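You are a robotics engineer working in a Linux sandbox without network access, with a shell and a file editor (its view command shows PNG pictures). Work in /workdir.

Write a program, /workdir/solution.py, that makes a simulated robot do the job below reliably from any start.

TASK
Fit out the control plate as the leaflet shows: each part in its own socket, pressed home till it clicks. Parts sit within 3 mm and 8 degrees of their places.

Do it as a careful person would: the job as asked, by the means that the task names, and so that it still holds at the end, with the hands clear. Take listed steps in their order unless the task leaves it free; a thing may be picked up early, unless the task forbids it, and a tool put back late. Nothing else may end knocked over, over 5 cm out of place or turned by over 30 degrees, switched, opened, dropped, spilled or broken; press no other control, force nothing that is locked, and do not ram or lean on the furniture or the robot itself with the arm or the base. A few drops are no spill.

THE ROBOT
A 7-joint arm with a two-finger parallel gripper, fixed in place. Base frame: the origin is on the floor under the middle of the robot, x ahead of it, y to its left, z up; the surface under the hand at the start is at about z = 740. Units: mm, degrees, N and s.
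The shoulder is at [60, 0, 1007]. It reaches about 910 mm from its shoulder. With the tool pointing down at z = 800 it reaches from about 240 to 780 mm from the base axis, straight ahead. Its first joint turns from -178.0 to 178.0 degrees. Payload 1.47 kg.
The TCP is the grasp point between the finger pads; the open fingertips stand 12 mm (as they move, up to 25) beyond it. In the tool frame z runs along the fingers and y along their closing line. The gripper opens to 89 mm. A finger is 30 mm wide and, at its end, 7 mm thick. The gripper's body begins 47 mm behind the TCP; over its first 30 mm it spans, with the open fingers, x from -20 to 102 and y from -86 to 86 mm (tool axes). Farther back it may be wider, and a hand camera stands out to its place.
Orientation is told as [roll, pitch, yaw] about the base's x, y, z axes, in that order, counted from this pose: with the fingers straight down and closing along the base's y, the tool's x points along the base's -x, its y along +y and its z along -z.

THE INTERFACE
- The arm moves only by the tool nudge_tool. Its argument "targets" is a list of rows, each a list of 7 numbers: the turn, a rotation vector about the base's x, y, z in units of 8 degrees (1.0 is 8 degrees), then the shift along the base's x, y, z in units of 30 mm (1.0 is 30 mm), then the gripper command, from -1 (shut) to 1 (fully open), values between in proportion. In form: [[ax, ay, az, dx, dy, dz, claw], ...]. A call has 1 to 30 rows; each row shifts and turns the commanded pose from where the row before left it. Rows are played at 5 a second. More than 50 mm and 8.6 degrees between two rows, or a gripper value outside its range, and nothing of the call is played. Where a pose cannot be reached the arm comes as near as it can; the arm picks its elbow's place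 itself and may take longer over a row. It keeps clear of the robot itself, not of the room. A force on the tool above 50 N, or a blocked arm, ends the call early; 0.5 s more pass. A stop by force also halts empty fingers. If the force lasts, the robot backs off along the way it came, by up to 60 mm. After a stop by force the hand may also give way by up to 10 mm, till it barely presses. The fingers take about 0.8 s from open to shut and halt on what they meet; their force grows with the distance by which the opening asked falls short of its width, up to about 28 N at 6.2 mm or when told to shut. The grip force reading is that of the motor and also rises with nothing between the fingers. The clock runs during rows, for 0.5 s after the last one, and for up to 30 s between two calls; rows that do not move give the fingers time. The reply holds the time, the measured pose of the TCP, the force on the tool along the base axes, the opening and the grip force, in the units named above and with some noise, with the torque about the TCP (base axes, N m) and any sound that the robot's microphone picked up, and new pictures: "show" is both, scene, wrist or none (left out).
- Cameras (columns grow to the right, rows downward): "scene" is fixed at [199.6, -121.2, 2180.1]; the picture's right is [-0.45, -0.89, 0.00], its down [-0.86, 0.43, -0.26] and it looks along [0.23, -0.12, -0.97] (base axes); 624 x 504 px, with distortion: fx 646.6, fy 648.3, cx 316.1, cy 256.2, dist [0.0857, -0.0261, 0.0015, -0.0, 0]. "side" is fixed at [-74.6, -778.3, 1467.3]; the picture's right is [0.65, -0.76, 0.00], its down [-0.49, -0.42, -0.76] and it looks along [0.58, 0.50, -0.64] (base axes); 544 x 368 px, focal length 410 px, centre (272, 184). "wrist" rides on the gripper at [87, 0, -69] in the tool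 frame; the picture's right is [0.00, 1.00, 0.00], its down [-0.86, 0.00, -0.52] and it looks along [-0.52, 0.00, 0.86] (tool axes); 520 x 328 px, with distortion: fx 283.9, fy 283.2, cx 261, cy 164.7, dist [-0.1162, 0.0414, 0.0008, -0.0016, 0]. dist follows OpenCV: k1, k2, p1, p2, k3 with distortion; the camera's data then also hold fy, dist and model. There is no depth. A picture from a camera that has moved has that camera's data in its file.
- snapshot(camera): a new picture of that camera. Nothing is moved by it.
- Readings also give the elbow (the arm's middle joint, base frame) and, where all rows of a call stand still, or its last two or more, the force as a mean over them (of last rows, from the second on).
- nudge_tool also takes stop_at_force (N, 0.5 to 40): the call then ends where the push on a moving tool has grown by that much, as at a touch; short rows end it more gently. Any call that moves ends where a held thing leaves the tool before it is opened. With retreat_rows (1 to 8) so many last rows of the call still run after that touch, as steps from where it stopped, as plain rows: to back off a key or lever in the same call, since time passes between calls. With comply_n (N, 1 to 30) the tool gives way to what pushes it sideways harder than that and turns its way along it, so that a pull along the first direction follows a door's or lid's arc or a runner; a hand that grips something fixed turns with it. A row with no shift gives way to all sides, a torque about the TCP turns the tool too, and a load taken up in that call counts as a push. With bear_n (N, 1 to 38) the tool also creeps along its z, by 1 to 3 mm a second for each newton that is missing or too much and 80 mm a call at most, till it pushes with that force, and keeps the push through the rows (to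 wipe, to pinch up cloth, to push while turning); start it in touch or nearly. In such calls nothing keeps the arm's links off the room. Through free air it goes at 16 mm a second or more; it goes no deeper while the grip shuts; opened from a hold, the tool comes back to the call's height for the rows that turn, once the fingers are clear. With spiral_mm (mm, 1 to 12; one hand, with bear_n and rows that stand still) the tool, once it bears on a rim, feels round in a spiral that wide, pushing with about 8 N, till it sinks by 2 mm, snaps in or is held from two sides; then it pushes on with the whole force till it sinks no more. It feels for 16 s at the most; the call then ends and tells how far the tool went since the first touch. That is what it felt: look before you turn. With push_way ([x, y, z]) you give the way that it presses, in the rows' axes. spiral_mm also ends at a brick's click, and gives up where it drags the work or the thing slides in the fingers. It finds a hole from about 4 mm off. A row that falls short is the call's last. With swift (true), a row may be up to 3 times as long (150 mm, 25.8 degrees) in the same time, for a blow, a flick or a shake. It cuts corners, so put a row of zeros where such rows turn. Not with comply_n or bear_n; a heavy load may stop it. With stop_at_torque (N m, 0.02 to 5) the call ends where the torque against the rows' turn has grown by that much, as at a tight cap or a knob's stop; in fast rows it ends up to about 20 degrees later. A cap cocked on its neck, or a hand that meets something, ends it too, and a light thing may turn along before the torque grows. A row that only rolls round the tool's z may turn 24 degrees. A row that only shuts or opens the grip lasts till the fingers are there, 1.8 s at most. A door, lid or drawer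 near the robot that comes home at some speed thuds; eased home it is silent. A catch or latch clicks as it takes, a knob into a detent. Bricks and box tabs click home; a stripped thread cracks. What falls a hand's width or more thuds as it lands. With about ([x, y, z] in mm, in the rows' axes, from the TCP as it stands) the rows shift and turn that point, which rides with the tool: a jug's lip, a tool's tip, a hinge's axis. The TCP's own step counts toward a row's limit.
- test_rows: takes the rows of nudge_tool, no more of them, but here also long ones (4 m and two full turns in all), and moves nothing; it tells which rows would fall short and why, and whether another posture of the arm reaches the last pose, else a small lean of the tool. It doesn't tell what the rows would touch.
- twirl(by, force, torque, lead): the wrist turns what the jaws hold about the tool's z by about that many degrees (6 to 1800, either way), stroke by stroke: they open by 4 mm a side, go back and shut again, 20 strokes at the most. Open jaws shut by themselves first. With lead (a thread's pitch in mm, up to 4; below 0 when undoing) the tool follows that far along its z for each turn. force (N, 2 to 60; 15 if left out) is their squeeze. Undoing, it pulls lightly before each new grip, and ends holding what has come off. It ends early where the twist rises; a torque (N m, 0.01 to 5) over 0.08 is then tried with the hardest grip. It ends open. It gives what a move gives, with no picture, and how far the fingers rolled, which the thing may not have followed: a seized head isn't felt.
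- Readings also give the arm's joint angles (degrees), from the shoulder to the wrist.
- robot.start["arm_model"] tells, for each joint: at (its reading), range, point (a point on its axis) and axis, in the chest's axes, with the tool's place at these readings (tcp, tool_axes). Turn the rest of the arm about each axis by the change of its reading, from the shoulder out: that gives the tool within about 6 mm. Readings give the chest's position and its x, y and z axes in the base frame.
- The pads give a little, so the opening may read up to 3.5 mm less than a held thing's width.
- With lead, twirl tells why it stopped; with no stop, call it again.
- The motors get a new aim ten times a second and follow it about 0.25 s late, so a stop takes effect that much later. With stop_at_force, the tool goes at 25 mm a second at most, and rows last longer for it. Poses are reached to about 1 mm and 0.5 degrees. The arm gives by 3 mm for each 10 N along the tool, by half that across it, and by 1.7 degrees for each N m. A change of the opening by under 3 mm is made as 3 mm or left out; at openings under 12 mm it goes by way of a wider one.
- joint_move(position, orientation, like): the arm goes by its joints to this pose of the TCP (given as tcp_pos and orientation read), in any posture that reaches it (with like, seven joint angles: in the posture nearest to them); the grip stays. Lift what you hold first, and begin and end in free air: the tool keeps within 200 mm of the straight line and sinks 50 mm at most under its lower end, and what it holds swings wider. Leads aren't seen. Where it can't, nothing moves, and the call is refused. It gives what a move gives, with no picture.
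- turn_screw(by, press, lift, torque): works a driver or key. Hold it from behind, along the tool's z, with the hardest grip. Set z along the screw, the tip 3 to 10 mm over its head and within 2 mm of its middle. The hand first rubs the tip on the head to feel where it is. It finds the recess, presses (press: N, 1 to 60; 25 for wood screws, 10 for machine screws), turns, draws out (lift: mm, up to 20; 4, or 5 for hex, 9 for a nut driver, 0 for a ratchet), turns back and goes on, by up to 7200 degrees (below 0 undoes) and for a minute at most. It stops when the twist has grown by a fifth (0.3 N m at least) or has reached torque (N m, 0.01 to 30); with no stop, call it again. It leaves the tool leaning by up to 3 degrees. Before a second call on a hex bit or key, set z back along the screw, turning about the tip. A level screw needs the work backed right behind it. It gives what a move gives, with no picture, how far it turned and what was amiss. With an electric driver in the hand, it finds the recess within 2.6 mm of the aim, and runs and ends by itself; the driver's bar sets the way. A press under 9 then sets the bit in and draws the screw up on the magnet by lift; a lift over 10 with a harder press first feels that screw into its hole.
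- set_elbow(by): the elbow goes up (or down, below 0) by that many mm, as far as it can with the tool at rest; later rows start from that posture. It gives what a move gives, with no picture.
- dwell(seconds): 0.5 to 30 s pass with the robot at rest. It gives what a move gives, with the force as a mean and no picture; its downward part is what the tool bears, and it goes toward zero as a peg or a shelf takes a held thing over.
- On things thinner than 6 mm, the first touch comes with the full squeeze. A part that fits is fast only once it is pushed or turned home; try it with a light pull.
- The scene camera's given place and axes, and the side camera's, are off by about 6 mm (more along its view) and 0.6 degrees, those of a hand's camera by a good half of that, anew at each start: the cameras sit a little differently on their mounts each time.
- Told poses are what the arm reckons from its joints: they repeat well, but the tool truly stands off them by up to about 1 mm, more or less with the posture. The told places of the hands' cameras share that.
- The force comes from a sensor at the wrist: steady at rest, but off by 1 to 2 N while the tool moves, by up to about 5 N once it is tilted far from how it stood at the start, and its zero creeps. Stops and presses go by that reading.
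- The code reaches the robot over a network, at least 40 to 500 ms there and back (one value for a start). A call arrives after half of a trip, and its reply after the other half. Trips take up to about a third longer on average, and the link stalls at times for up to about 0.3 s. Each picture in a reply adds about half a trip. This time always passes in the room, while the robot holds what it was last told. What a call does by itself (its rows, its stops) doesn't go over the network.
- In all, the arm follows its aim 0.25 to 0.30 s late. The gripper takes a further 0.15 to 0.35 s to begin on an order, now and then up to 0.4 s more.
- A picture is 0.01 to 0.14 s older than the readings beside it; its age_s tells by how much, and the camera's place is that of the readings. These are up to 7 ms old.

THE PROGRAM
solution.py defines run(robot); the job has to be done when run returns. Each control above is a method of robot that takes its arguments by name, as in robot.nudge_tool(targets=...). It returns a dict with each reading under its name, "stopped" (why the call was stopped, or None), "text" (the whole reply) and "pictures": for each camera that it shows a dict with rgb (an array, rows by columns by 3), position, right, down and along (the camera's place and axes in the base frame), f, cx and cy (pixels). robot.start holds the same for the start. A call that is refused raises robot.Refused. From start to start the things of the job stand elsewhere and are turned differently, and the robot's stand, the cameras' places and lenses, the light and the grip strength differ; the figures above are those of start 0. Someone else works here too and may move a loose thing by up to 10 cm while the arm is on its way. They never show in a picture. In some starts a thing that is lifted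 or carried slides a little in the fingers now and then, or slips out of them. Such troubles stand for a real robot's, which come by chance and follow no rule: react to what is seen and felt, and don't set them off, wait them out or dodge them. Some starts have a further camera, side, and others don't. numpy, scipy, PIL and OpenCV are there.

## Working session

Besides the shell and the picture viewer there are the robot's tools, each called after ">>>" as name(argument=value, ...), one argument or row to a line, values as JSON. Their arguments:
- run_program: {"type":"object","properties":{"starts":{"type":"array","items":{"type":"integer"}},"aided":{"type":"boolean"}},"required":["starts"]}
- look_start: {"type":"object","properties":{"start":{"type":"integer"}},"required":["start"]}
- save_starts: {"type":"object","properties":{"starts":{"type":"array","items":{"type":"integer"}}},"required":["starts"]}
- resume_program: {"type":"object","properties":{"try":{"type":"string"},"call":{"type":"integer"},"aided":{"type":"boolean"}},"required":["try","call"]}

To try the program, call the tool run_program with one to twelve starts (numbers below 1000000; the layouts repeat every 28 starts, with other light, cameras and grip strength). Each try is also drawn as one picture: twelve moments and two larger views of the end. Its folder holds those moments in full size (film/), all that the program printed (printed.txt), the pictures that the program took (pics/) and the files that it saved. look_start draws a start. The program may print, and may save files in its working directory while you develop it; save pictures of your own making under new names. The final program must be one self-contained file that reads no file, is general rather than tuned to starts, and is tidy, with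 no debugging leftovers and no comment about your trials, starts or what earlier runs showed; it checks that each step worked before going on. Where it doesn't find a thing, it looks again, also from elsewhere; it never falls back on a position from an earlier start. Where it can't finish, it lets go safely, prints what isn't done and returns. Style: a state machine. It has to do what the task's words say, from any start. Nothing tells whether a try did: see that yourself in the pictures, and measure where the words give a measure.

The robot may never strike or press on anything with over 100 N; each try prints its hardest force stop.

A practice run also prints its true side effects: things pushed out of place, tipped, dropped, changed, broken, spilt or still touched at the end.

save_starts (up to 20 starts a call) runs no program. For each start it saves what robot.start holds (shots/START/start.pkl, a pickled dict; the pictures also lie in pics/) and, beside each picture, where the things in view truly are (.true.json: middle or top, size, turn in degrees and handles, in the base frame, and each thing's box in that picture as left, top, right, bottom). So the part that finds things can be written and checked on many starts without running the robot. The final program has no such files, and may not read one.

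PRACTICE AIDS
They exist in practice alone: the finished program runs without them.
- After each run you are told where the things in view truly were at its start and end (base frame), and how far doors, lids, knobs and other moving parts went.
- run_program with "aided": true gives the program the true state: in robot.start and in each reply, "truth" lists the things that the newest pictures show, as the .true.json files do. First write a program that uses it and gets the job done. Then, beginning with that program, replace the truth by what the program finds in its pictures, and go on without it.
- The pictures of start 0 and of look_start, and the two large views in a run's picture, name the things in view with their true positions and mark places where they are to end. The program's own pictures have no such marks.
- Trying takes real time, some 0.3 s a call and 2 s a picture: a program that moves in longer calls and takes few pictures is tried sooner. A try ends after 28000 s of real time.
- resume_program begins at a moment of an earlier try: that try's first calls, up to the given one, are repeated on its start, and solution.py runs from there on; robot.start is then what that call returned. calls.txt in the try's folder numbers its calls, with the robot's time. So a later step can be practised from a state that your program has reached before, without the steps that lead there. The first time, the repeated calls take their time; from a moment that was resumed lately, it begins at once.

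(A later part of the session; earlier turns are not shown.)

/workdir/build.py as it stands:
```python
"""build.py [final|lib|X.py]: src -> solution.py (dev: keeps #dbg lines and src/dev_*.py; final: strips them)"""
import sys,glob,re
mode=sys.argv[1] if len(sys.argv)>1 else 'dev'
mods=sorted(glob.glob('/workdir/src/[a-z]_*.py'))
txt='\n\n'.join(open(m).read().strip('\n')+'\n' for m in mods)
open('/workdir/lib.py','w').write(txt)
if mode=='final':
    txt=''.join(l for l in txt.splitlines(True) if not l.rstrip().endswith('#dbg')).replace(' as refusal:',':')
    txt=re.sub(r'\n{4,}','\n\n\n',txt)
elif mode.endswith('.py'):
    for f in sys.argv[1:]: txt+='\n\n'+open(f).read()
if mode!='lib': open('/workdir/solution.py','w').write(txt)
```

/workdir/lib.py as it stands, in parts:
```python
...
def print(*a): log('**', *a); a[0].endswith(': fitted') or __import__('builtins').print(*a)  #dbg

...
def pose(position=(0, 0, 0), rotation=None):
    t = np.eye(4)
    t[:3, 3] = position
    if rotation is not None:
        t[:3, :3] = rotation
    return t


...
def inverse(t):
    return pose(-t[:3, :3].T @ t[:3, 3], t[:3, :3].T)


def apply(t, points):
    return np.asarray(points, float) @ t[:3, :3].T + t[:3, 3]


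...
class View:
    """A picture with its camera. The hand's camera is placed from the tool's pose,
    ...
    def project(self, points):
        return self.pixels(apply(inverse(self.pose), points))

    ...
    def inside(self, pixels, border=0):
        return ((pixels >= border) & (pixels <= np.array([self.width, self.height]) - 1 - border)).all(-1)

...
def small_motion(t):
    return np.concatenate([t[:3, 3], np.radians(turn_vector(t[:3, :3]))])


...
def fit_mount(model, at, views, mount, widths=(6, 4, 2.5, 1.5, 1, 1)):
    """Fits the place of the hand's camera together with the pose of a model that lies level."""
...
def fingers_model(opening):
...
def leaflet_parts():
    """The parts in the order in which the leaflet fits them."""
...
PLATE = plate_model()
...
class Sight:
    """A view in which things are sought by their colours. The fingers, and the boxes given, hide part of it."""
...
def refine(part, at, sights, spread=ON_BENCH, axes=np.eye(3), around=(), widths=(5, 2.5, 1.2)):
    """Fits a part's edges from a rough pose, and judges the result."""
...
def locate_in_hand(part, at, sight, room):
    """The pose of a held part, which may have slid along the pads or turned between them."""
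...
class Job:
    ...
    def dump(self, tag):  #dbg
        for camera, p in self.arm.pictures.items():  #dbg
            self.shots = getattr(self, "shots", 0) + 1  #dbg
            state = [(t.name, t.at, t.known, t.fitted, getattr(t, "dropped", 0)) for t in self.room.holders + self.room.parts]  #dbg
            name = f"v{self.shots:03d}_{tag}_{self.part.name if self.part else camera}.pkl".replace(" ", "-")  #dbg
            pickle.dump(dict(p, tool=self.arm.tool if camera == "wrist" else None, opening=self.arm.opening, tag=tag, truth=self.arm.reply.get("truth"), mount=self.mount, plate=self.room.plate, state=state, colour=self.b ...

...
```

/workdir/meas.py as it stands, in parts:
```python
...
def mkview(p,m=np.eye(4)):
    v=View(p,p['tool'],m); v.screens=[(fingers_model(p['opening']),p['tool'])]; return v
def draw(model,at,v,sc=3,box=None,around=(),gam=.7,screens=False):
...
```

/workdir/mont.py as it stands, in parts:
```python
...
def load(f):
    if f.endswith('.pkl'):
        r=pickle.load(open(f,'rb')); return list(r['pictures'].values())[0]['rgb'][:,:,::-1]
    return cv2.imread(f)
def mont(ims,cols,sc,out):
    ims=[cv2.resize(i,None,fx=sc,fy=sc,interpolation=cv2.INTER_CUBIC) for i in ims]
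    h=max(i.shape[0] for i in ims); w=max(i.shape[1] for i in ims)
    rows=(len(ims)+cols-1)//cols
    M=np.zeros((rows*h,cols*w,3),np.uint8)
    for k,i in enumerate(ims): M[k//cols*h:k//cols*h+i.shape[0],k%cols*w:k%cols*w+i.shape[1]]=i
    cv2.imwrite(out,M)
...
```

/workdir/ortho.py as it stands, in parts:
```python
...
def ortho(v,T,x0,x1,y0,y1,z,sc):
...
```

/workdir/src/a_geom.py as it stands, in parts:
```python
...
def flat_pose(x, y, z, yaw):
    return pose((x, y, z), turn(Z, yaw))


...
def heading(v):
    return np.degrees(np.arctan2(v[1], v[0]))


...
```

```bash
cd /workdir && cat meas.py calib0.py mont.py x_truth.py | head -150; cat runs/012_start2/printed.txt; ls runs/012_start2/film
```

```text
from calib0 import *
from mont import mont
def mkview(p,m=np.eye(4)):
    v=View(p,p['tool'],m); v.screens=[(fingers_model(p['opening']),p['tool'])]; return v
def draw(model,at,v,sc=3,box=None,around=(),gam=.7,screens=False):
    o=Outline(model,at,v,2,2.5,around)
    if box is None and len(o.points): box=np.r_[np.maximum(o.pixels.min(0)-12,0),o.pixels.max(0)+12].astype(int)
    if box is None: box=[0,0,v.width,v.height]
    im=v.rgb[box[1]:box[3],box[0]:box[2],::-1]; im=(255*(im/255.)**gam).astype(np.uint8)
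    if sc>20: sc=sc/max(im.shape[:2])
    im=cv2.resize(im,None,fx=sc,fy=sc,interpolation=cv2.INTER_CUBIC)
    if len(o.points):
      for u,s in zip(o.pixels,o.support()): cv2.circle(im,tuple((((u-box[:2]+.5)*sc-.5)*16).round().astype(int)),16,(0,255,0) if s>.4 else (0,0,255),-1,cv2.LINE_AA,4)
    return im
def measure(build,par,sets,widths=(3,2,1.5,1,1,.8),fixed=(),spread=(20,20,.2,.05,.05,10),sp=1.5,sig=2.):
    """sets: list of [pose, views]; fits the free parameters and the poses"""
    par=dict(par); names=[n for n in par if n not in fixed]; n=len(names); tot=np.zeros(n+6*len(sets)); start=[s[0] for s in sets]
    pr=np.r_[np.full(n,1/sig**2),np.tile(stiffness(spread),len(sets))]
    for width in widths:
        M=Model(build(par)); D=np.array([(np.vstack([q[0] for q in build({**par,k:par[k]+.01})])-M.corners)/.01 for k in names])
        O=[];L=[]
        for i,(at,views) in enumerate(sets):
            for v in views:
                o=Outline(M,at,v,np.ceil(2.2*width+1),sp)
                if not len(o.points): continue
                d=D[:,o.ends[:,0]]*(1-o.share)+D[:,o.ends[:,1]]*o.share
                l=np.zeros((len(o.points),len(tot))); l[:,:n]=np.einsum('pij,ij->ip',d,o.gradient@at[:3,:3]); l[:,n+6*i:n+6*i+6]=o.lever(pose(at[:3,3]))
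                # each view may sway
                O.append(o);L.append(l)
        step=np.zeros(len(tot)); sw=np.zeros((len(O),3))
        for w in np.geomspace(width,.6*width,8):
            A=np.diag(pr); b=-pr*(tot+step); keep=[]
            for j,(o,l) in enumerate(zip(O,L)):
                g=o.gradient; off,f=o.pull(l@step+g@sw[j],w)
                C=np.linalg.inv((g.T*f)@g+np.eye(3)/.06**2); Bm=(l.T*f)@g; c=g.T@(f*off)-sw[j]/.06**2
                A+=(l.T*f)@l-Bm@C@Bm.T; b+=l.T@(f*off)-Bm@C@c; keep.append((C,Bm,c))
            dx=np.linalg.solve(A,b); step+=dx
            for j,(C,Bm,c) in enumerate(keep): sw[j]+=C@(c-Bm.T@dx)
        tot+=step
        for k,s in zip(names,step): par[k]+=s
        for i,s in enumerate(sets): fr=pose(start[i][:3,3]); s[0]=fr@twist(tot[n+6*i:n+6*i+6])@inverse(fr)@start[i]
    sd=np.sqrt(np.diag(np.linalg.inv(A)))
    print('  '.join(f'{k}={par[k]:.2f}'+('?' if s>.15 else '') for k,s in zip(names,sd)))
    return par
from lib import *
import pickle,glob,sys
from scipy.optimize import least_squares
np.set_printoptions(precision=2,suppress=True,linewidth=170)
def load(run,pat='*'): return [pickle.load(open(f,'rb')) for f in sorted(glob.glob(f'{run}/v*_{pat}.pkl'))]
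if __name__=='__main__':
    P=load('runs/007_start15'); V=[View(p,p['tool']) for p in P]
    E=np.array([np.r_[(inverse(p['tool'])@v.told)[:3,3],turn_vector((inverse(p['tool'])@v.told)[:3,:3]@(inverse(P[0]['tool'])@V[0].told)[:3,:3].T)] for p,v in zip(P,V)]); print(E.mean(0),E.std(0))
    sift=cv2.SIFT_create(contrastThreshold=0.03); F=[]
    for v in V:
        k,d=sift.detectAndCompute(cv2.cvtColor(v.rgb,cv2.COLOR_RGB2GRAY),None); u=np.array([x.pt for x in k])-0.25
        r=v.rays(u)@v.pose[:3,:3]; F.append((r,d))
    M=[]
    def epi(i,j,a,b,m):
        A,B=V[i].told@m,V[j].told@m; t=unit(B[:3,3]-A[:3,3]); ra,rb=a@A[:3,:3].T,b@B[:3,:3].T
        n=np.cross(t,ra); n2=np.cross(t,rb); return 284*(n*rb).sum(1)/np.sqrt((n**2).sum(1)+(n2**2).sum(1))
    for i in range(len(V)):
        for j in range(i):
            m=[a for a,b in cv2.BFMatcher().knnMatch(F[i][1],F[j][1],k=2) if a.distance<.65*b.distance]
            if len(m)<6: continue
            a,b=F[i][0][[x.queryIdx for x in m]],F[j][0][[x.trainIdx for x in m]]
            ok=abs(epi(i,j,a,b,np.eye(4)))<12
            M.append((i,j,a[ok],b[ok]))
    f=lambda x:np.concatenate([epi(*m,twist(x*[1,1,1,.01,.01,.01])) for m in M])
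    x=least_squares(f,np.zeros(6),loss='cauchy',f_scale=2).x; x=least_squares(f,x,loss='cauchy',f_scale=.5).x
    print(x,len(f(x)),np.median(abs(f(x))),np.median(abs(f(0*x))))
    m=twist(x*[1,1,1,.01,.01,.01]); np.save('mount15.npy',m); print(inverse(P[0]['tool'])@V[0].told@m)
    for i,v in enumerate(V): print(i,apply(inverse(flat_pose(590,-190,740,-90)),v.pose[:3,3]).round(),int(angle_between(v.pose[:3,2],-Z)),end='; ')
import sys,cv2,pickle,numpy as np
def load(f):
    if f.endswith('.pkl'):
        r=pickle.load(open(f,'rb')); return list(r['pictures'].values())[0]['rgb'][:,:,::-1]
    return cv2.imread(f)
def mont(ims,cols,sc,out):
    ims=[cv2.resize(i,None,fx=sc,fy=sc,interpolation=cv2.INTER_CUBIC) for i in ims]
    h=max(i.shape[0] for i in ims); w=max(i.shape[1] for i in ims)
    rows=(len(ims)+cols-1)//cols
    M=np.zeros((rows*h,cols*w,3),np.uint8)
    for k,i in enumerate(ims): M[k//cols*h:k//cols*h+i.shape[0],k%cols*w:k%cols*w+i.shape[1]]=i
    cv2.imwrite(out,M)
if __name__=='__main__':
    mont([load(f) for f in sys.argv[4:]],int(sys.argv[2]),float(sys.argv[3]),sys.argv[1])
def truth_name(p): return p.name.replace(' plug',' terminal plug').replace(' lens',' lamp lens') if 'fuse ' not in p.name or 'cover' in p.name else 'ceramic fuse'
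def truth_pose(p,t,bench=740):
    R=turn(Z,t['yaw'])
    if t['tilt']>45: R=R@(turn(Y,-90) if 'relay' in p.name else turn(X,90))
    T=pose(np.array(t['centre'])-R@p.model.middle,R); T[2,3]+=t['foot_top_z'][0]-740+bench-apply(T,p.model.hull)[:,2].min(); return T
def truth_room(room,things):
    seen={}
    for t in things: seen[(t['name'],tuple(t['centre']))]=t
    things=list(seen.values()); room.fixtures=[]
    for t in things:
        if t['name']=='control plate' and room.plate is None: room.plate=flat_pose(*t['centre'][:2],740,t['yaw'])
        if t['name'] in('plug block','fuse cradle'): room.fixtures.append((flat_pose(*t['centre'],t['yaw']),np.array(t['size'])/2))
    for p in room.parts:
        c=[t for t in things if t['name']==truth_name(p)]
        if c: p.at=truth_pose(p,c[0],room.bench); things.remove(c[0])
    pts=np.array([p.at[:2,3] for p in room.parts if p.at is not None])
    room.spots=np.array([(x,y) for x in np.arange(300,760,15.) for y in np.arange(pts[:,1].min(),pts[:,1].max(),15.)])
    far=pts[pts[:,0]>770]; y=room.plate[1,3]
    room.fixtures.append((pose((900,y,870)),np.array([110,170,130.])))
flame card: has moved
flame card: not where it was
brown plug: slipped out of the fingers
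white plug: slid in the fingers
white plug: has moved
white plug: slid in the fingers
white plug: has moved
white plug: slipped out of the fingers
white plug: slid in the fingers
white plug: things have shifted
fuse cover: did not go home
fuse cover: not where it was
fuse cover: not where it was
the plate is not found
the plate is not found
not done: fuse cover, red lens, green lens, timer knob
00_0s.png
01_49s.png
02_100s.png
03_158s.png
04_256s.png
05_392s.png
06_599s.png
07_737s.png
08_910s.png
09_1120s.png
10_1330s.png
11_1378s.png
```

```bash
cd /workdir && python3 build.py lib && cat > sv.py <<'EOF'
# sv.py RUN out scale cols x0,y0,x1,y1|- N N N ... : montage of saved views
import sys,glob,pickle,cv2,numpy as np
from mont import mont
run,out,sc,cols,box=sys.argv[1:6]
ims=[]
for n in sys.argv[6:]:
    f=glob.glob(f'runs/{run}/v{int(n):03d}_*')[0]; im=pickle.load(open(f,'rb'))['rgb'][:,:,::-1]
    if box!='-': b=list(map(int,box.split(','))); im=im[b[1]:b[3],b[0]:b[2]]
    im=(255*(im/255.)**.8).astype(np.uint8)
    im=cv2.resize(im,None,fx=float(sc),fy=float(sc),interpolation=cv2.INTER_CUBIC)
    cv2.putText(im,f.split('/')[-1][:-4],(3,12),0,.42,(0,255,255),1); ims.append(im)
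mont(ims,int(cols),1,out)
EOF
python3 sv.py 012_start2 /tmp/m.png 2.2 3 170,110,350,300 70 71 75 76 83 84
```

```text
(no output)
```

View /tmp/m.png

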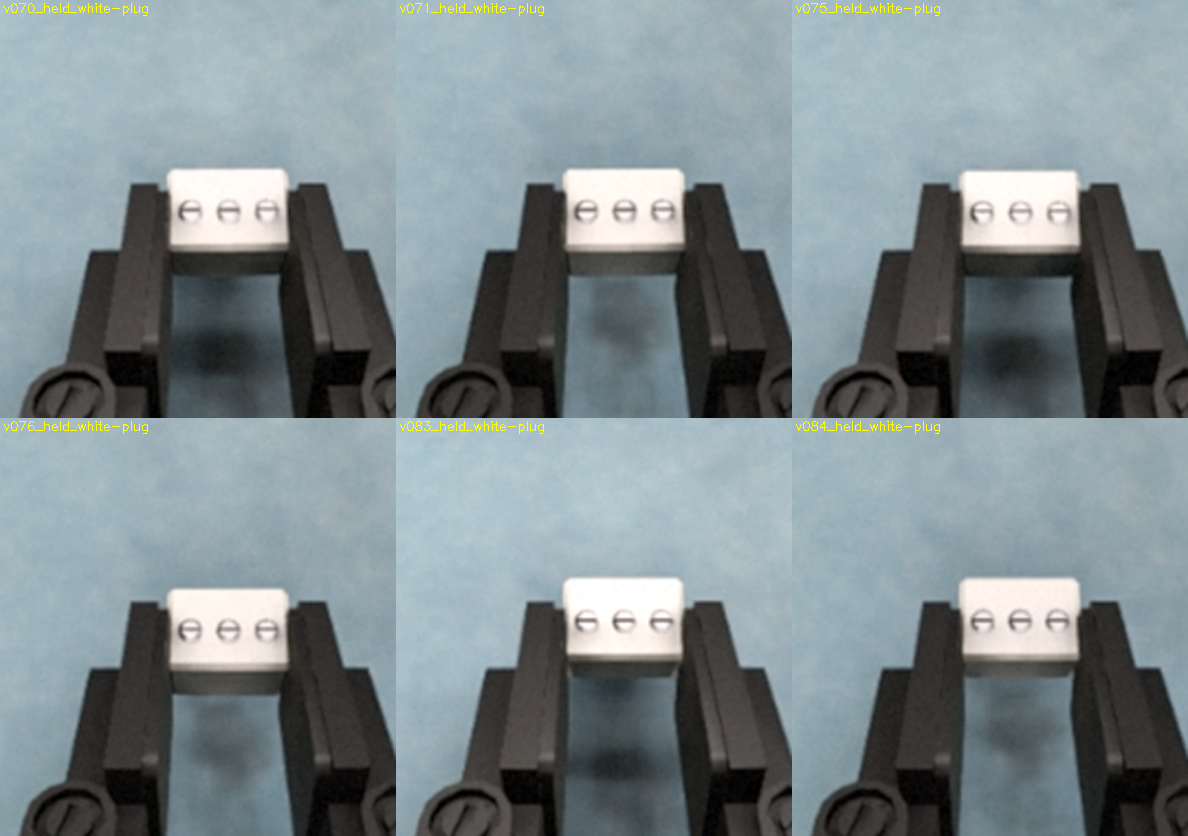

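```bash
cd /workdir && cat > th.py <<'EOF'
# th.py RUN N... : in-hand fit overlay: expected | found
from meas import *
import lib
ims=[]
for n in sys.argv[2:]:
    f=glob.glob(f'runs/{sys.argv[1]}/v{int(n):03d}_*')[0]; p=pickle.load(open(f,'rb'))
    part=next(q for q in leaflet_parts() if q.name==p['part'])
    v=View(p,p['tool'],p['mount'],p['colour']); v.screens=[(fingers_model(p['opening']),p['tool'])]
    at=p['tool']@inverse(p['hand'])
    class R: plate=p['plate']
    fo=locate_in_hand(part,at,Sight(v),R)
    e=refine(part,at,[Sight(v)],(2.5,.3,2,.5,4,.5),v.tool[:3,:3],[(PLATE,R.plate)],(4,2.5,1.5,1))
    print(n,small_motion(inverse(p['tool'])@fo.pose@p['hand'])*[1,1,1,57.3,57.3,57.3],fo.support,fo.colour,'exp',small_motion(inverse(p['tool'])@e.pose@p['hand'])*[1,1,1,57.3,57.3,57.3],e.support,e.colour)
    c=v.project(apply(at,part.model.middle)).astype(int); box=np.r_[c-48,c+48]
    ims+=[draw(part.model,a,v,4,box) for a in (at,e.pose,fo.pose)]
mont(ims,3,1,'/tmp/m.png')
EOF
timeout 100 python3 th.py 012_start2 70 83
```

```text
70 [-9.35 -0.13  9.39 -0.09 18.06 -0.07] 0.6813324344709303 0.90691540536619 exp [ 0.31 -0.27  0.51  0.23  0.12 -0.02] 0.5676977057591306 0.621940952813422
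83 [-8.55 -0.12  9.89 -0.17 17.42  0.04] 0.6899555248408134 0.8669217926575871 exp [-1.62 -0.11  2.95  0.06  5.71 -0.02] 0.6448097382361133 0.6630601597045267
```

View /tmp/m.png

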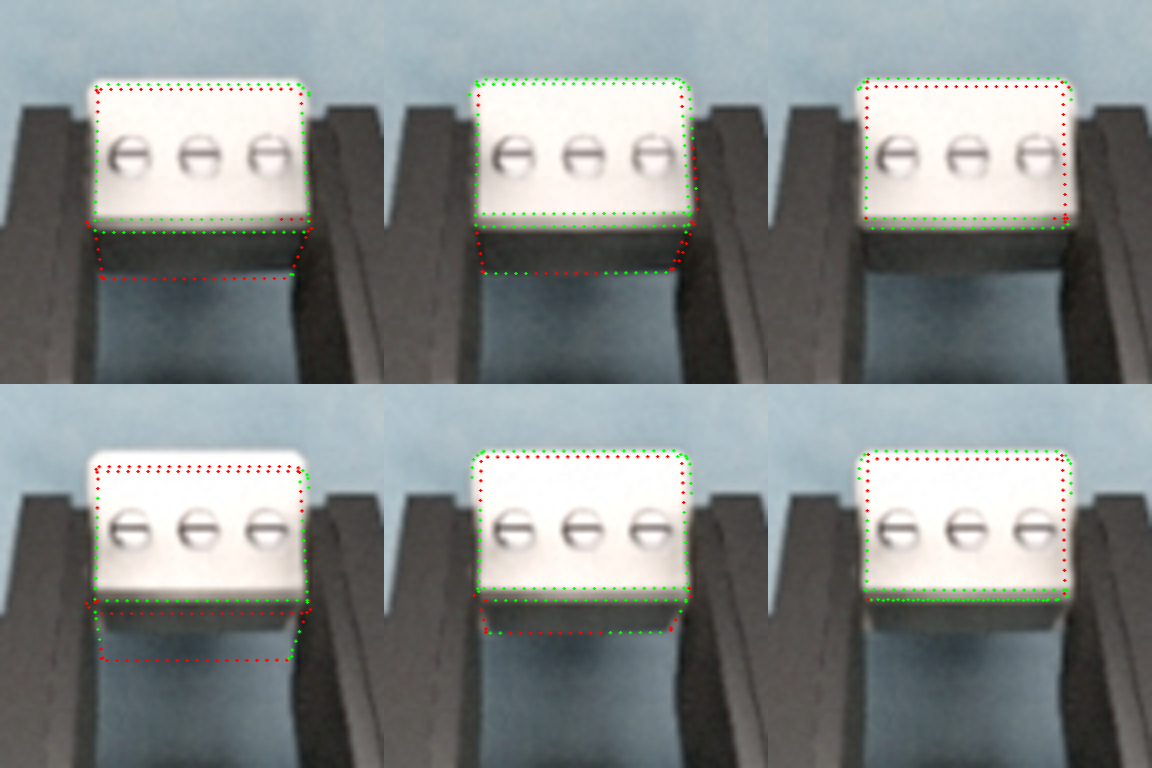

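```bash
cd /workdir && python3 sv.py 012_start2 /tmp/m.png 2.0 3 160,60,360,260 91 92 95 98 99 100 103 104 108
```

```text
(no output)
```

View /tmp/m.png

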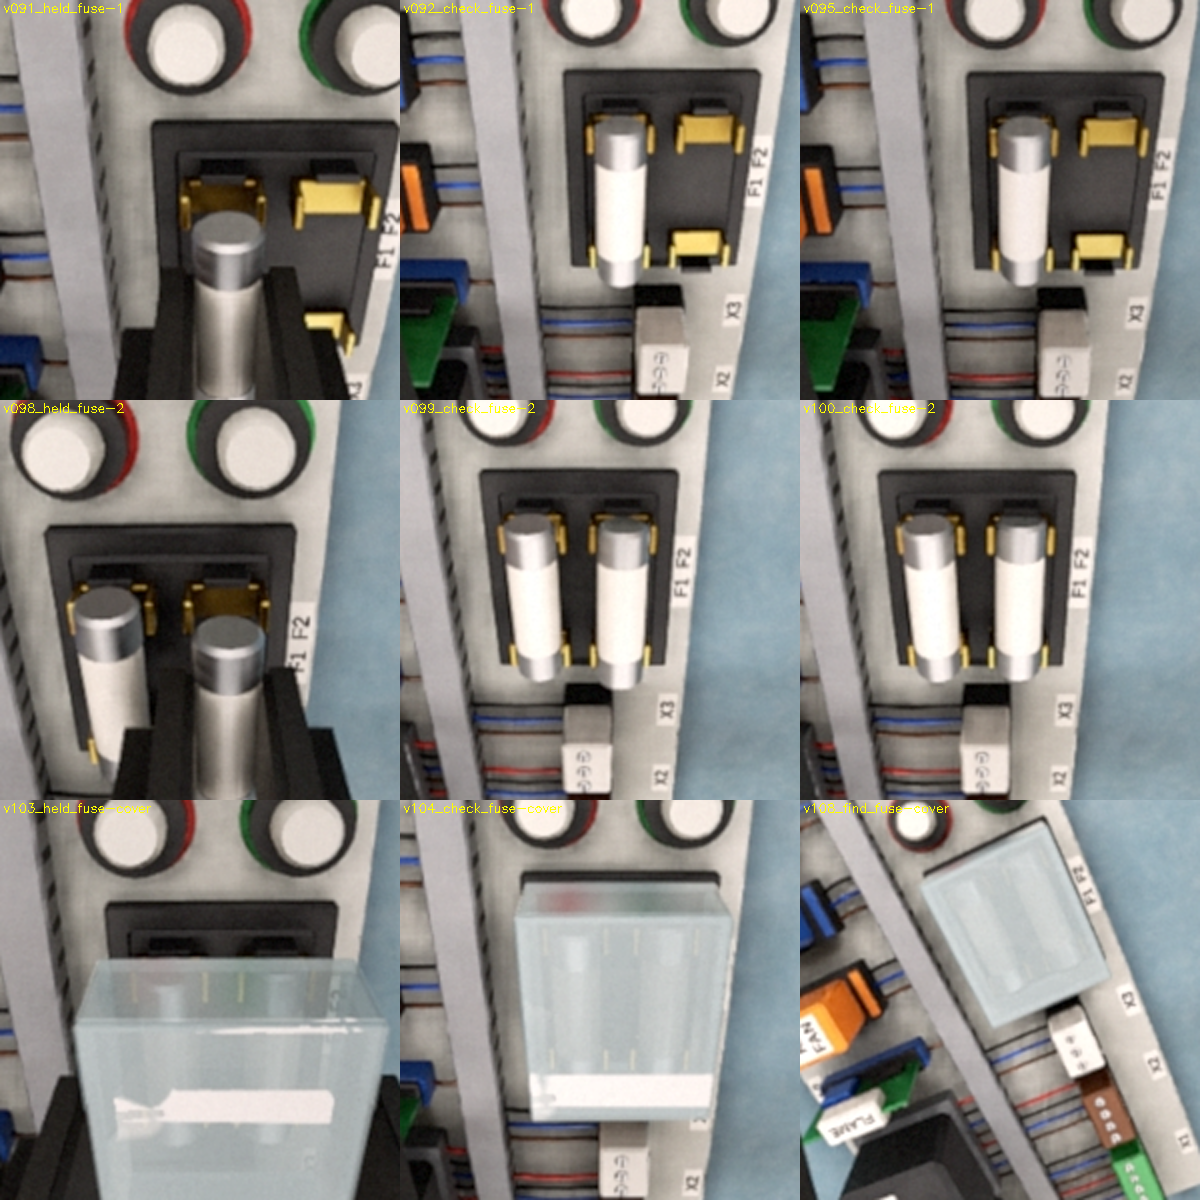

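```bash
cd /workdir && grep -n -A70 "FIND fuse 1" runs/012_start22/log.txt | cut -c1-150 | grep -v -E "PLAN|APPROACH|GRASP|CARRY|CHOOSE" | head -60; ls runs; grep -i -B1 -A8 fuse runs/010*/printed.txt | cut -c1-200 | head -80
```

```text
293:902 FIND fuse 1
294-   found [ 0.8 0.19 -0.06] 3.5 up [ 0. -0. 1.] 0.81 0.86 rival -0.05
296-   move [ 392. -117. 741.] 0 34.0 14.0 18.0 fit
298-   found [ 0.34 -0.23 -0.17] 0.44 up [0. 0. 1.] 0.72 0.78 rival -0.02
300-   grip [-0.15 -0.35 -0.22] 14.0 28.4 [ 0. -0.1 -0.9]
302-   held [ 0.01 0.31 0.13 0.02 0.12 -0.39] 0.56 0.22
303-   plate [-0.17 0.3 -0.47] 0.14 0.71 1594
304-932 INSERT fuse 1
305-   ready [ 0.21 -0.29 -0.01]
306-   ~ 943.5 snap stopped in row 15: the force on the tool changed by as much [525.4 -77.6 790.9]
307-   pushed [-0.09 -0.19 -0.41] [-1.1 -0.3 -0.2] 1
308-948 CHECK fuse 1
309-   seen [-0.01 -0.11 -0.47] 0.22 0.74 0.8 True
310-** fuse 1: fitted
312-951 FIND fuse 2
313-   found [ 0.18 -0.27 -0.13] 4.41 up [0. 0. 1.] 0.72 0.89 rival -1.61
315-   move [414. -39. 740.] 0 34.0 14.0 18.0 fit
317-   found [ 0.3 0.19 -0.05] 0.2 up [0. 0. 1.] 0.72 0.76 rival -1.48
319-   grip [-0.02 0.37 0.22] 14.0 27.7 [-0.1 -0.4 -0.9]
321-   held [ 0.29 0.09 0.35 -0.01 0.31 0.02] 0.63 0.2
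322-   plate [ 0.24 0.35 -0.26] 0.13 0.73 1624
323-976 INSERT fuse 2
324-   ready [0.59 0.57 0.47]
325-   pushed [0.09 0.37 4.17] [-0.4 -0.5 -0.7] 0
326-   again [ 0.29 -0.03 0.67] [-9.1 0.8 19.5] 0
327-998 CHECK fuse 2
328-   seen [-0.25 0.08 2.6 ] 4.27 0.73 0.8 False
329-1002 PRESS fuse 2
330-   pressed [0.73 0.06 2.93] [-0.9 -0.3 0.8] 0
331-1013 CHECK fuse 2
332-   seen [-0.19 0.38 2.6 ] 4.78 0.75 0.81 False
333-1017 PRESS fuse 2
334-   pressed [ 0.73 -0.04 2.93] [-0.6 -0.4 1.5] 0
335-1028 CHECK fuse 2
336-   seen [-0.37 0.24 2.63] 4.72 0.74 0.81 False
337-1032 PRESS fuse 2
338-   pressed [ 1.33 -0.44 2.93] [-1.1 0. 1.5] 0
339-1044 CHECK fuse 2
340-   seen [-0.25 0.33 2.48] 4.67 0.75 0.8 False
341-** fuse 2: did not go home
342-1047 FIND fuse 2
343-   found [-1. -9.31 -0.01] 0.62 up [-0. -0. 1.] 0.5 0.0 rival -0.5
344-** fuse 2: not where it was
345-1052 SEARCH fuse 2
346-   found [-0.68 -0.32 -0.01] 3.79 up [-0. -0. 1.] 0.73 0.0 rival -0.17
347-   found [-310.89 -75.34 -22.13] 177.4 up [-0. 0. 1.] 0.36 0.33 rival -0.69
348-1064 SEARCH fuse 2
349-1064 SURVEY fuse 2
350-   plate [ 832.17 -178.53 739.48] 85.36 0.3
351-** the plate is not found
352-1084 SURVEY fuse 2
353-   plate [ 831.07 -175.93 742.51] -93.83 0.31
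354-** the plate is not found
355-** not done: white plug, fuse 2, fuse cover, red lens, green lens, timer knob
002_start1
004_start0
005_start15
006_start24
007_start15
008_start1
008_start25
009_start1
010_start22
010_start5
011_start10
011_start16
011_start2
011_start23
012_start2
012_start22
012_start5
runs/010_start22/printed.txt-  lifted 27.9 [ 1.3 -1.5 -1.8]
runs/010_start22/printed.txt:   refused it found no way there; nothing moved
runs/010_start22/printed.txt-swing failed (np.float64(43.94699696196421), np.float64(94.33729516301808))
runs/010_start22/printed.txt-  travel 0.0 1 3.1 s
runs/010_start22/printed.txt-blue relay found [-0.59 -2.93 -0.05] 7.7 0.62 | lean 60.0 48.0 28.0 48.0 False
runs/010_start22/printed.txt-   ~ {} stopped in row 1: the force on the tool changed by as much as was asked; the commanded pose now lies on the row's line, as far along as the tool got
runs/010_start22/printed.txt-   ~ {} stopped in row 3: the force on the tool passed its limit at 56 N (the readings are from after the stop); the commanded pose is now the measured one
runs/010_start22/printed.txt-  at [ 0.02 -0.79  0.02] [2.2 1.4 0.1] 48.0
runs/010_start22/printed.txt-  gripped 27.9 28.4 [ 3.3  2.9 -1.8]
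runs/010_start22/printed.txt-  lifted 27.9 [ 3.1  2.4 -2.9]
runs/010_start22/printed.txt:   refused it found no way there; nothing moved
runs/010_start22/printed.txt-swing failed (np.float64(187.2681753108469), np.float64(99.13475556681207))
runs/010_start22/printed.txt-  travel 0.0 1 3.1 s
runs/010_start22/printed.txt-yellow relay found [-1.74 -1.26  0.06] 2.32 0.18 | lean 60.0 48.0 28.0 48.0 False
runs/010_start22/printed.txt-  at [-0.29 -0.22  0.32] [ 2.3  0.1 -2.1] 48.0
runs/010_start22/printed.txt-  gripped 27.9 27.9 [ 2.3  0.5 -1.1]
runs/010_start22/printed.txt-  lifted 27.9 [ 2.4  0.1 -2.7]
runs/010_start22/printed.txt:   refused it found no way there; nothing moved
runs/010_start22/printed.txt-swing failed (np.float64(55.68030084665616), np.float64(90.53544880329945))
runs/010_start22/printed.txt-  travel 0.0 1 6.8 s
runs/010_start22/printed.txt-green plug found [ 0.51  0.07 -0.21] 1.33 0.68 | lean 0.0 71.0 51.0 71.0 False
runs/010_start22/printed.txt-  at [-0.14 -0.18 -0.22] [ 0.   0.2 -0.3] 70.9
runs/010_start22/printed.txt-  gripped 51.2 27.6 [-0.1 -0.1 -0.4]
runs/010_start22/printed.txt-  lifted 51.2 [-0.2  0.2 -0.9]
runs/010_start22/printed.txt-  travel 9.79 1 5.8 s
runs/010_start22/printed.txt-  in hand [-0.6   0.29 -0.22 -0.46 -0.15 -0.04] 0.58 679
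--
runs/010_start5/printed.txt-  lifted 27.9 [ 0.6 -0.1  0.1]
runs/010_start5/printed.txt:   refused it found no way there; nothing moved
runs/010_start5/printed.txt-swing failed (np.float64(70.12963866519517), np.float64(90.56540936822923))
runs/010_start5/printed.txt-  travel 0.0 1 6.2 s
runs/010_start5/printed.txt-yellow relay found [-0.35 -1.12  0.08] 1.03 0.67 | lean 60.0 48.0 28.0 48.0 False
runs/010_start5/printed.txt-  at [-0.22  0.2   0.2 ] [-0.6 -0.6 -1.2] 48.4
runs/010_start5/printed.txt-  gripped 27.9 28.0 [-0.7 -0.8 -1.1]
runs/010_start5/printed.txt-  lifted 27.9 [-0.6 -0.6 -1.4]
runs/010_start5/printed.txt-  travel 10.89 1 7.3 s
runs/010_start5/printed.txt-  in hand [ 0.19  0.11  0.23  0.23 -1.26 -0.06] 0.66 536
--
runs/010_start5/printed.txt-  travel 0.0 1 3.8 s
runs/010_start5/printed.txt:fuse 1 found [ 0.59 -0.51  0.02] 0.35 0.73 | lean 0.0 34.0 14.0 18.0 True
runs/010_start5/printed.txt-  at [ 0.01 -0.09 -0.44] [ 0.2 -0.1 -0.1] 33.7
runs/010_start5/printed.txt-  gripped 14.1 28.1 [ 0.3 -0.1 -0.2]
runs/010_start5/printed.txt-  lifted 14.1 [ 0.2  0.  -0.4]
runs/010_start5/printed.txt-  travel 9.71 1 6.3 s
runs/010_start5/printed.txt-  in hand [ 0.44 -0.05 -0.36  0.   -0.04  0.15] 0.64 250
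runs/010_start5/printed.txt-  plate [0.82 0.13 0.06] 0.15 0.51 1936
runs/010_start5/printed.txt-  ready [ 0.12  0.38 10.88] [1.1 1.3 0.2]
runs/010_start5/printed.txt-    [ 0.12 -0.42 10.28] [0.1 1.2 2.9] 14.1
--
runs/010_start5/printed.txt-  travel 21.27 1 7.1 s
runs/010_start5/printed.txt:fuse 2 found [-0.82 -0.85 -0.08] 0.27 0.75 | lean 0.0 34.0 14.0 18.0 True
runs/010_start5/printed.txt-  at [-0.27  0.34 -0.44] [ 0.1 -0.3  0. ] 33.7
runs/010_start5/printed.txt-  gripped 14.1 28.1 [ 0.  -0.3  0.1]
runs/010_start5/printed.txt-  lifted 14.1 [ 0.1 -0.2 -0.4]
runs/010_start5/printed.txt-  travel 65.4 1 7.2 s
runs/010_start5/printed.txt-  in hand [ 0.23 -0.18 -0.69  0.   -0.22 -0.15] 0.64 259
runs/010_start5/printed.txt-  plate [0.85 0.13 0.36] 0.15 0.53 1970
runs/010_start5/printed.txt-  ready [ 0.03 -0.15 11.15] [ 0.7 -0.1  0.1]
runs/010_start5/printed.txt-    [ 0.03  0.25 10.05] [-0.7 -0.5  2.8] 14.1
--
runs/010_start5/printed.txt-  travel 0.0 1 3.9 s
runs/010_start5/printed.txt:fuse cover found [-1.18  0.18 -0.77] 0.43 0.67 | lean 0.0 86.0 66.0 78.0 True
runs/010_start5/printed.txt-  at [-0.77  0.86  0.37] [ 0.2 -0.3  0. ] 86.0
runs/010_start5/printed.txt-  gripped 66.0 27.1 [ 0.2 -0.1  0. ]
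runs/010_start5/printed.txt-  lifted 66.0 [ 0.6 -0.3 -0.5]
runs/010_start5/printed.txt-  travel 36.39 1 4.7 s
runs/010_start5/printed.txt-  in hand [ 1.37  0.23 -0.07  0.35 -1.59 -0.17] 0.71 480
runs/010_start5/printed.txt-  plate [ 0.85  0.29 -0.03] 0.12 0.58 1889
runs/010_start5/printed.txt-  ready [-0.17 -0.16 18.98] [ 0.2 -0.2 -0.4]
runs/010_start5/printed.txt-    [ 0.13 -0.26 16.58] [ 0.3 -0.2 -0.3] 66.0
```

```bash
cd /workdir && cat ortho.py | head -30; cat mplate.py | head -60; cat start0/pics/000_scene.true.json 2>/dev/null | head -c 1500; ls shots/0 shots/0/pics
```

```text
from calib0 import *
from mont import mont
def ortho(v,T,x0,x1,y0,y1,z,sc):
    xs=np.arange(x0,x1,1/sc); ys=np.arange(y1,y0,-1/sc); G=np.stack([*np.meshgrid(xs,ys),np.full((len(ys),len(xs)),z)],-1)
    im=cv2.remap(v.rgb,v.project(apply(T,G)).astype(np.float32),None,cv2.INTER_CUBIC)[:,:,::-1]
    im=(255*(im/255.)**.7).astype(np.uint8)
    for x in range(int(np.ceil(x0/10))*10,int(x1),10):
        cv2.putText(im,str(x),(int((x-x0)*sc)-12,12),0,.4,(0,0,255),1)
        for y in range(int(np.ceil(y0/10))*10,int(y1),10): cv2.circle(im,(round((x-x0)*sc),round((y1-y)*sc)),1,(0,0,255),-1)
    for y in range(int(np.ceil(y0/10))*10,int(y1),10): cv2.putText(im,str(y),(0,int((y1-y)*sc)+4),0,.4,(0,0,255),1)
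    return im
if __name__=='__main__':
    P=load('runs/007_start15'); m=np.load('mount15.npy'); V=[View(p,p['tool'],m) for p in P]; T=flat_pose(590,-190,740,-90)
    top=np.hstack([ortho(V[13],T,-150,-45,0,90,18,6),ortho(V[21],T,-45,45,0,90,18,6),ortho(V[30],T,45,150,0,90,18,6)])
    bot=np.hstack([ortho(V[9],T,-150,-45,-90,0,14,6),ortho(V[17],T,-45,45,-90,0,14,6),ortho(V[26],T,45,150,-90,0,14,6)])
    cv2.imwrite('/tmp/a.png',np.vstack([top,bot]))
    mont([V[i].rgb[::-1,::-1,::-1][60:] for i in (8,12,16,20,25,29)],2,1.7,'/tmp/b.png')
from meas import *
par=dict(w=280,d=170,h=3,dx0=-135,dx1=135,dy0=-7,dy1=7,dz=19,tx=-120,ty=50,tw=36,td=48,tz=44,lx=-120,ly=50,lw=24,ld=20,
 ax=-58,ay=46.5,aw=62,ad=58,az=15,ahx1=12,ahy1=18.5,ahx2=20,ahy2=-18.5,ahr=2.6,cx=-.5,cy=46.5,cw=12,cd=57,cz=15,s0=23.5,s1=37,s2=41,s3=69,sw=2.4,
 k1=39,k2=79.5,k3=120,ky=47,kw=26,kd=46,kz=17,khx=6.2,khy=9.5,khc=2,khr=2,kby=-19.5,kbw=23,kbd=4,
 x1=-108.5,x2=-57,x3=-20,xy=-50,l1=57,l2=36,l3=28.5,xd=18,xz=15,wall=3.2,xin=11.5,cut=3,
 fx=40,fy=-48,fw=70,fd=58,fz=6,gw=58,gd=47,gz=10,clx=19,cly=13.5,clw=9,cld=9.5,clz=22,
 px=94.5,py1=-28,py2=-66,pr0=13.5,pr1=11,pz1=11,pr2=8,pr3=7,pz2=21,ux=126,uy=-47,uw=24,ud=25,uz=11,sr=3.2,sz=23)
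def build(p):
    g=type('g',(),p); o=[(block(span(0,g.w),span(0,g.d),(0,g.h)),'steel'),(block((g.dx0,g.dx1),(g.dy0,g.dy1),(g.h,g.dz)),'grey'),
     (block(span(g.tx,g.tw),span(g.ty,g.td),(g.h,g.tz)),'black'),(block(span(g.lx,g.lw),span(g.ly,g.ld),(g.tz,g.tz+.1)),'white'),
     (block(span(g.ax,g.aw),span(g.ay,g.ad),(g.h,g.az)),'grey'),(block(span(g.cx,g.cw),span(g.cy,g.cd),(g.h,g.cz)),'blue')]
    disc=lambda x,y,r,z:(lathe(x,y,((r,z),(r,z+.05)),16),'hole')
    for s in (1,-1): o+=[disc(g.ax+s*g.ahx1,g.ay+g.ahy1,g.ahr,g.az),disc(g.ax+s*g.ahx2,g.ay+g.ahy2,g.ahr,g.az)]
    for a in ((g.s0,g.s1),(g.s2,g.s3)): o.append((block(span(g.cx,g.sw),a,(g.cz,g.cz+.05)),'hole'))
    for k,c in ((g.k1,'orange'),(g.k2,'blue'),(g.k3,'yellow')):
        o+=[(block(span(k,g.kw),span(g.ky,g.kd),(g.h,g.kz)),'black'),(block(span(k,g.kbw),span(g.ky+g.kby,g.kbd),(g.kz,g.kz+.1)),c),disc(k,g.ky+g.khc,g.khr,g.kz)]
        o+=[disc(k+a*g.khx,g.ky+b*g.khy,g.khr,g.kz) for a in (1,-1) for b in (1,-1)]
    for x,l in ((g.x1,g.l1),(g.x2,g.l2),(g.x3,g.l3)):
        a,b=l/2-g.wall,g.xin/2
        o+=[(block(span(x,l),span(g.xy,g.xd),(g.h,g.xz)),'black'),(prism([(x+s*u,g.xy+v) for s in (1,-1) for u,v in ((a,-b),(a,b-g.cut),(a-g.cut,b))],(g.xz,g.xz+.05)),'hole')]
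    o+=[(block(span(g.fx,g.fw),span(g.fy,g.fd),(g.h,g.fz)),'black'),(block(span(g.fx,g.gw),span(g.fy,g.gd),(g.fz,g.gz)),'black')]
    for a in (1,-1):
      for b in (1,-1):
        for c in (1,-1): o.append((block(span(g.fx+a*g.clx,g.clw),span(g.fy+b*g.cly+c*(g.cld-1),2),(g.gz,g.clz)),'brass'))
        o.append((block(span(g.fx+a*g.clx,g.clw),span(g.fy+b*g.cly,2*g.cld-4),(g.gz,g.gz+2)),'brass'))
    for y,c in ((g.py1,'red'),(g.py2,'green')):
        o+=[(lathe(g.px,y,((g.pr0,g.h),(g.pr0,g.h+.5))),c),(lathe(g.px,y,((g.pr1,g.h),(g.pr1,g.pz1))),'black'),(lathe(g.px,y,((g.pr2,g.pz1),(g.pr3,g.pz2))),'white')]
    o+=[(block(span(g.ux,g.uw),span(g.uy,g.ud),(g.h,g.uz)),'grey'),(block(span(g.ux,2*g.sr),span(g.uy,2*g.sr),(g.uz,g.sz)),'metal')]
    return o
if __name__=='__main__':
    import time
    P=load('runs/007_start15'); m=np.load('mount15.npy'); V=[mkview(p,m) for p in P]; T=flat_pose(590,-190,740,-90)
    for it in range(3):
        t=time.time(); m,F=fit_mount(Model(build(par)),T,V,m,(4,2,1)); T=F.pose; print(small_motion(m)*[1,1,1,57.3,57.3,57.3],T[:3,3],heading(T[:3,0]),F.support,time.time()-t)
        S=[[T,V]]; par=measure(build,par,S,(4,3,2,1) if it==0 else (2,1,1),sp=3,spread=(1e-3,)*6)
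    pickle.dump((par,m,T),open('plate15.pkl','wb'))
    print(np.array([v.pose[:3,3]-(v.told@m)[:3,3] for v in V]).std(0))
    mont([draw(Model(build(par)),T,V[i],2.6,[70,0,430,240]) for i in (8,20,25,29)],2,1,'/tmp/a.png')
shots/0:
pics
start.pkl

shots/0/pics:
000_scene.json
000_scene.png
000_scene.true.json
000_side.json
000_side.png
000_side.true.json
000_wrist.json
000_wrist.png
000_wrist.true.json
```

```bash
cd /workdir && cat > mfuse.py <<'EOF'
from meas import *
from ortho import ortho
P=load('runs/007_start15'); par,m,T=pickle.load(open('plate15.pkl','rb')); V=[mkview(p,m) for p in P]
m,F=fit_mount(PLATE,flat_pose(*T[:2,3],740,heading(T[:3,0])),V,m,(6,4,2,1,1)); T=F.pose; print(T[:3,3],F.support)
c=apply(T,(39,-48,22)); 
d=[(np.linalg.norm(v.pose[:3,3]-c),i) for i,v in enumerate(V) if v.inside(v.project(c),50)]
for r,i in sorted(d)[:12]: print(i,round(r),apply(inverse(T),V[i].pose[:3,3]).round())
pickle.dump((m,T),open('/tmp/mT.pkl','wb'))
mont([ortho(V[i],T,0,80,-80,-15,24,7) for r,i in sorted(d)[:6]],3,1,'/tmp/m.png')
EOF
timeout 300 python3 mfuse.py
```

```text
Traceback (most recent call last):
  File "/workdir/mfuse.py", line 4, in <module>
    m,F=fit_mount(PLATE,flat_pose(*T[:2,3],740,heading(T[:3,0])),V,m,(6,4,2,1,1)); T=F.pose; print(T[:3,3],F.support)
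                                                                                             ~~~~~^^^^^^^^^^^^^^^^^^^
  File "/workdir/lib.py", line 15, in print
    def print(*a): log('**', *a); a[0].endswith(': fitted') or __import__('builtins').print(*a)  #dbg
                                  ^^^^^^^^^^^^^
AttributeError: 'numpy.ndarray' object has no attribute 'endswith'
```

View /tmp/m.png

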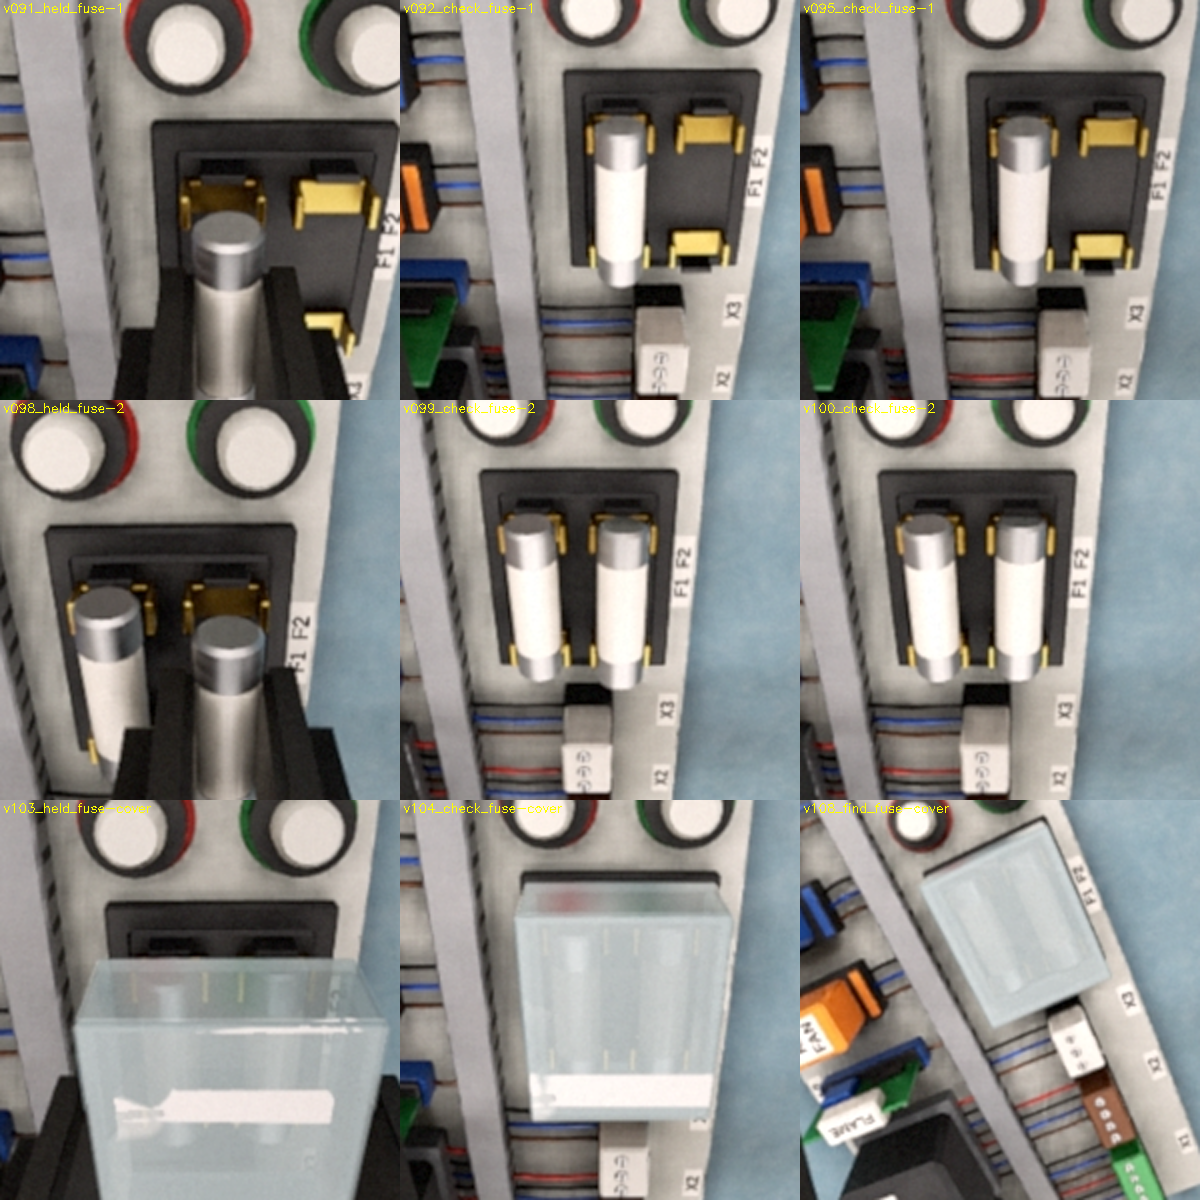

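```bash
cd /workdir && sed -i 's/^import pickle,glob,sys$/import pickle,glob,sys\nfrom builtins import print/' calib0.py && timeout 300 python3 mfuse.py
```

```text
[ 589.98 -190.43  740.03] 0.7437676615479318
16 93 [ 85. -41. 103.]
23 132 [ 76. -93. 141.]
14 140 [  0.  14. 142.]
22 144 [ 90.  14. 141.]
17 150 [  1. -60. 166.]
26 153 [ 90. -60. 166.]
25 158 [174. -41. 104.]
15 170 [  5. -40. 188.]
21 181 [  0.  16. 187.]
29 181 [174.  39. 104.]
30 183 [ 90.  17. 185.]
18 190 [ -0.  94. 142.]
```

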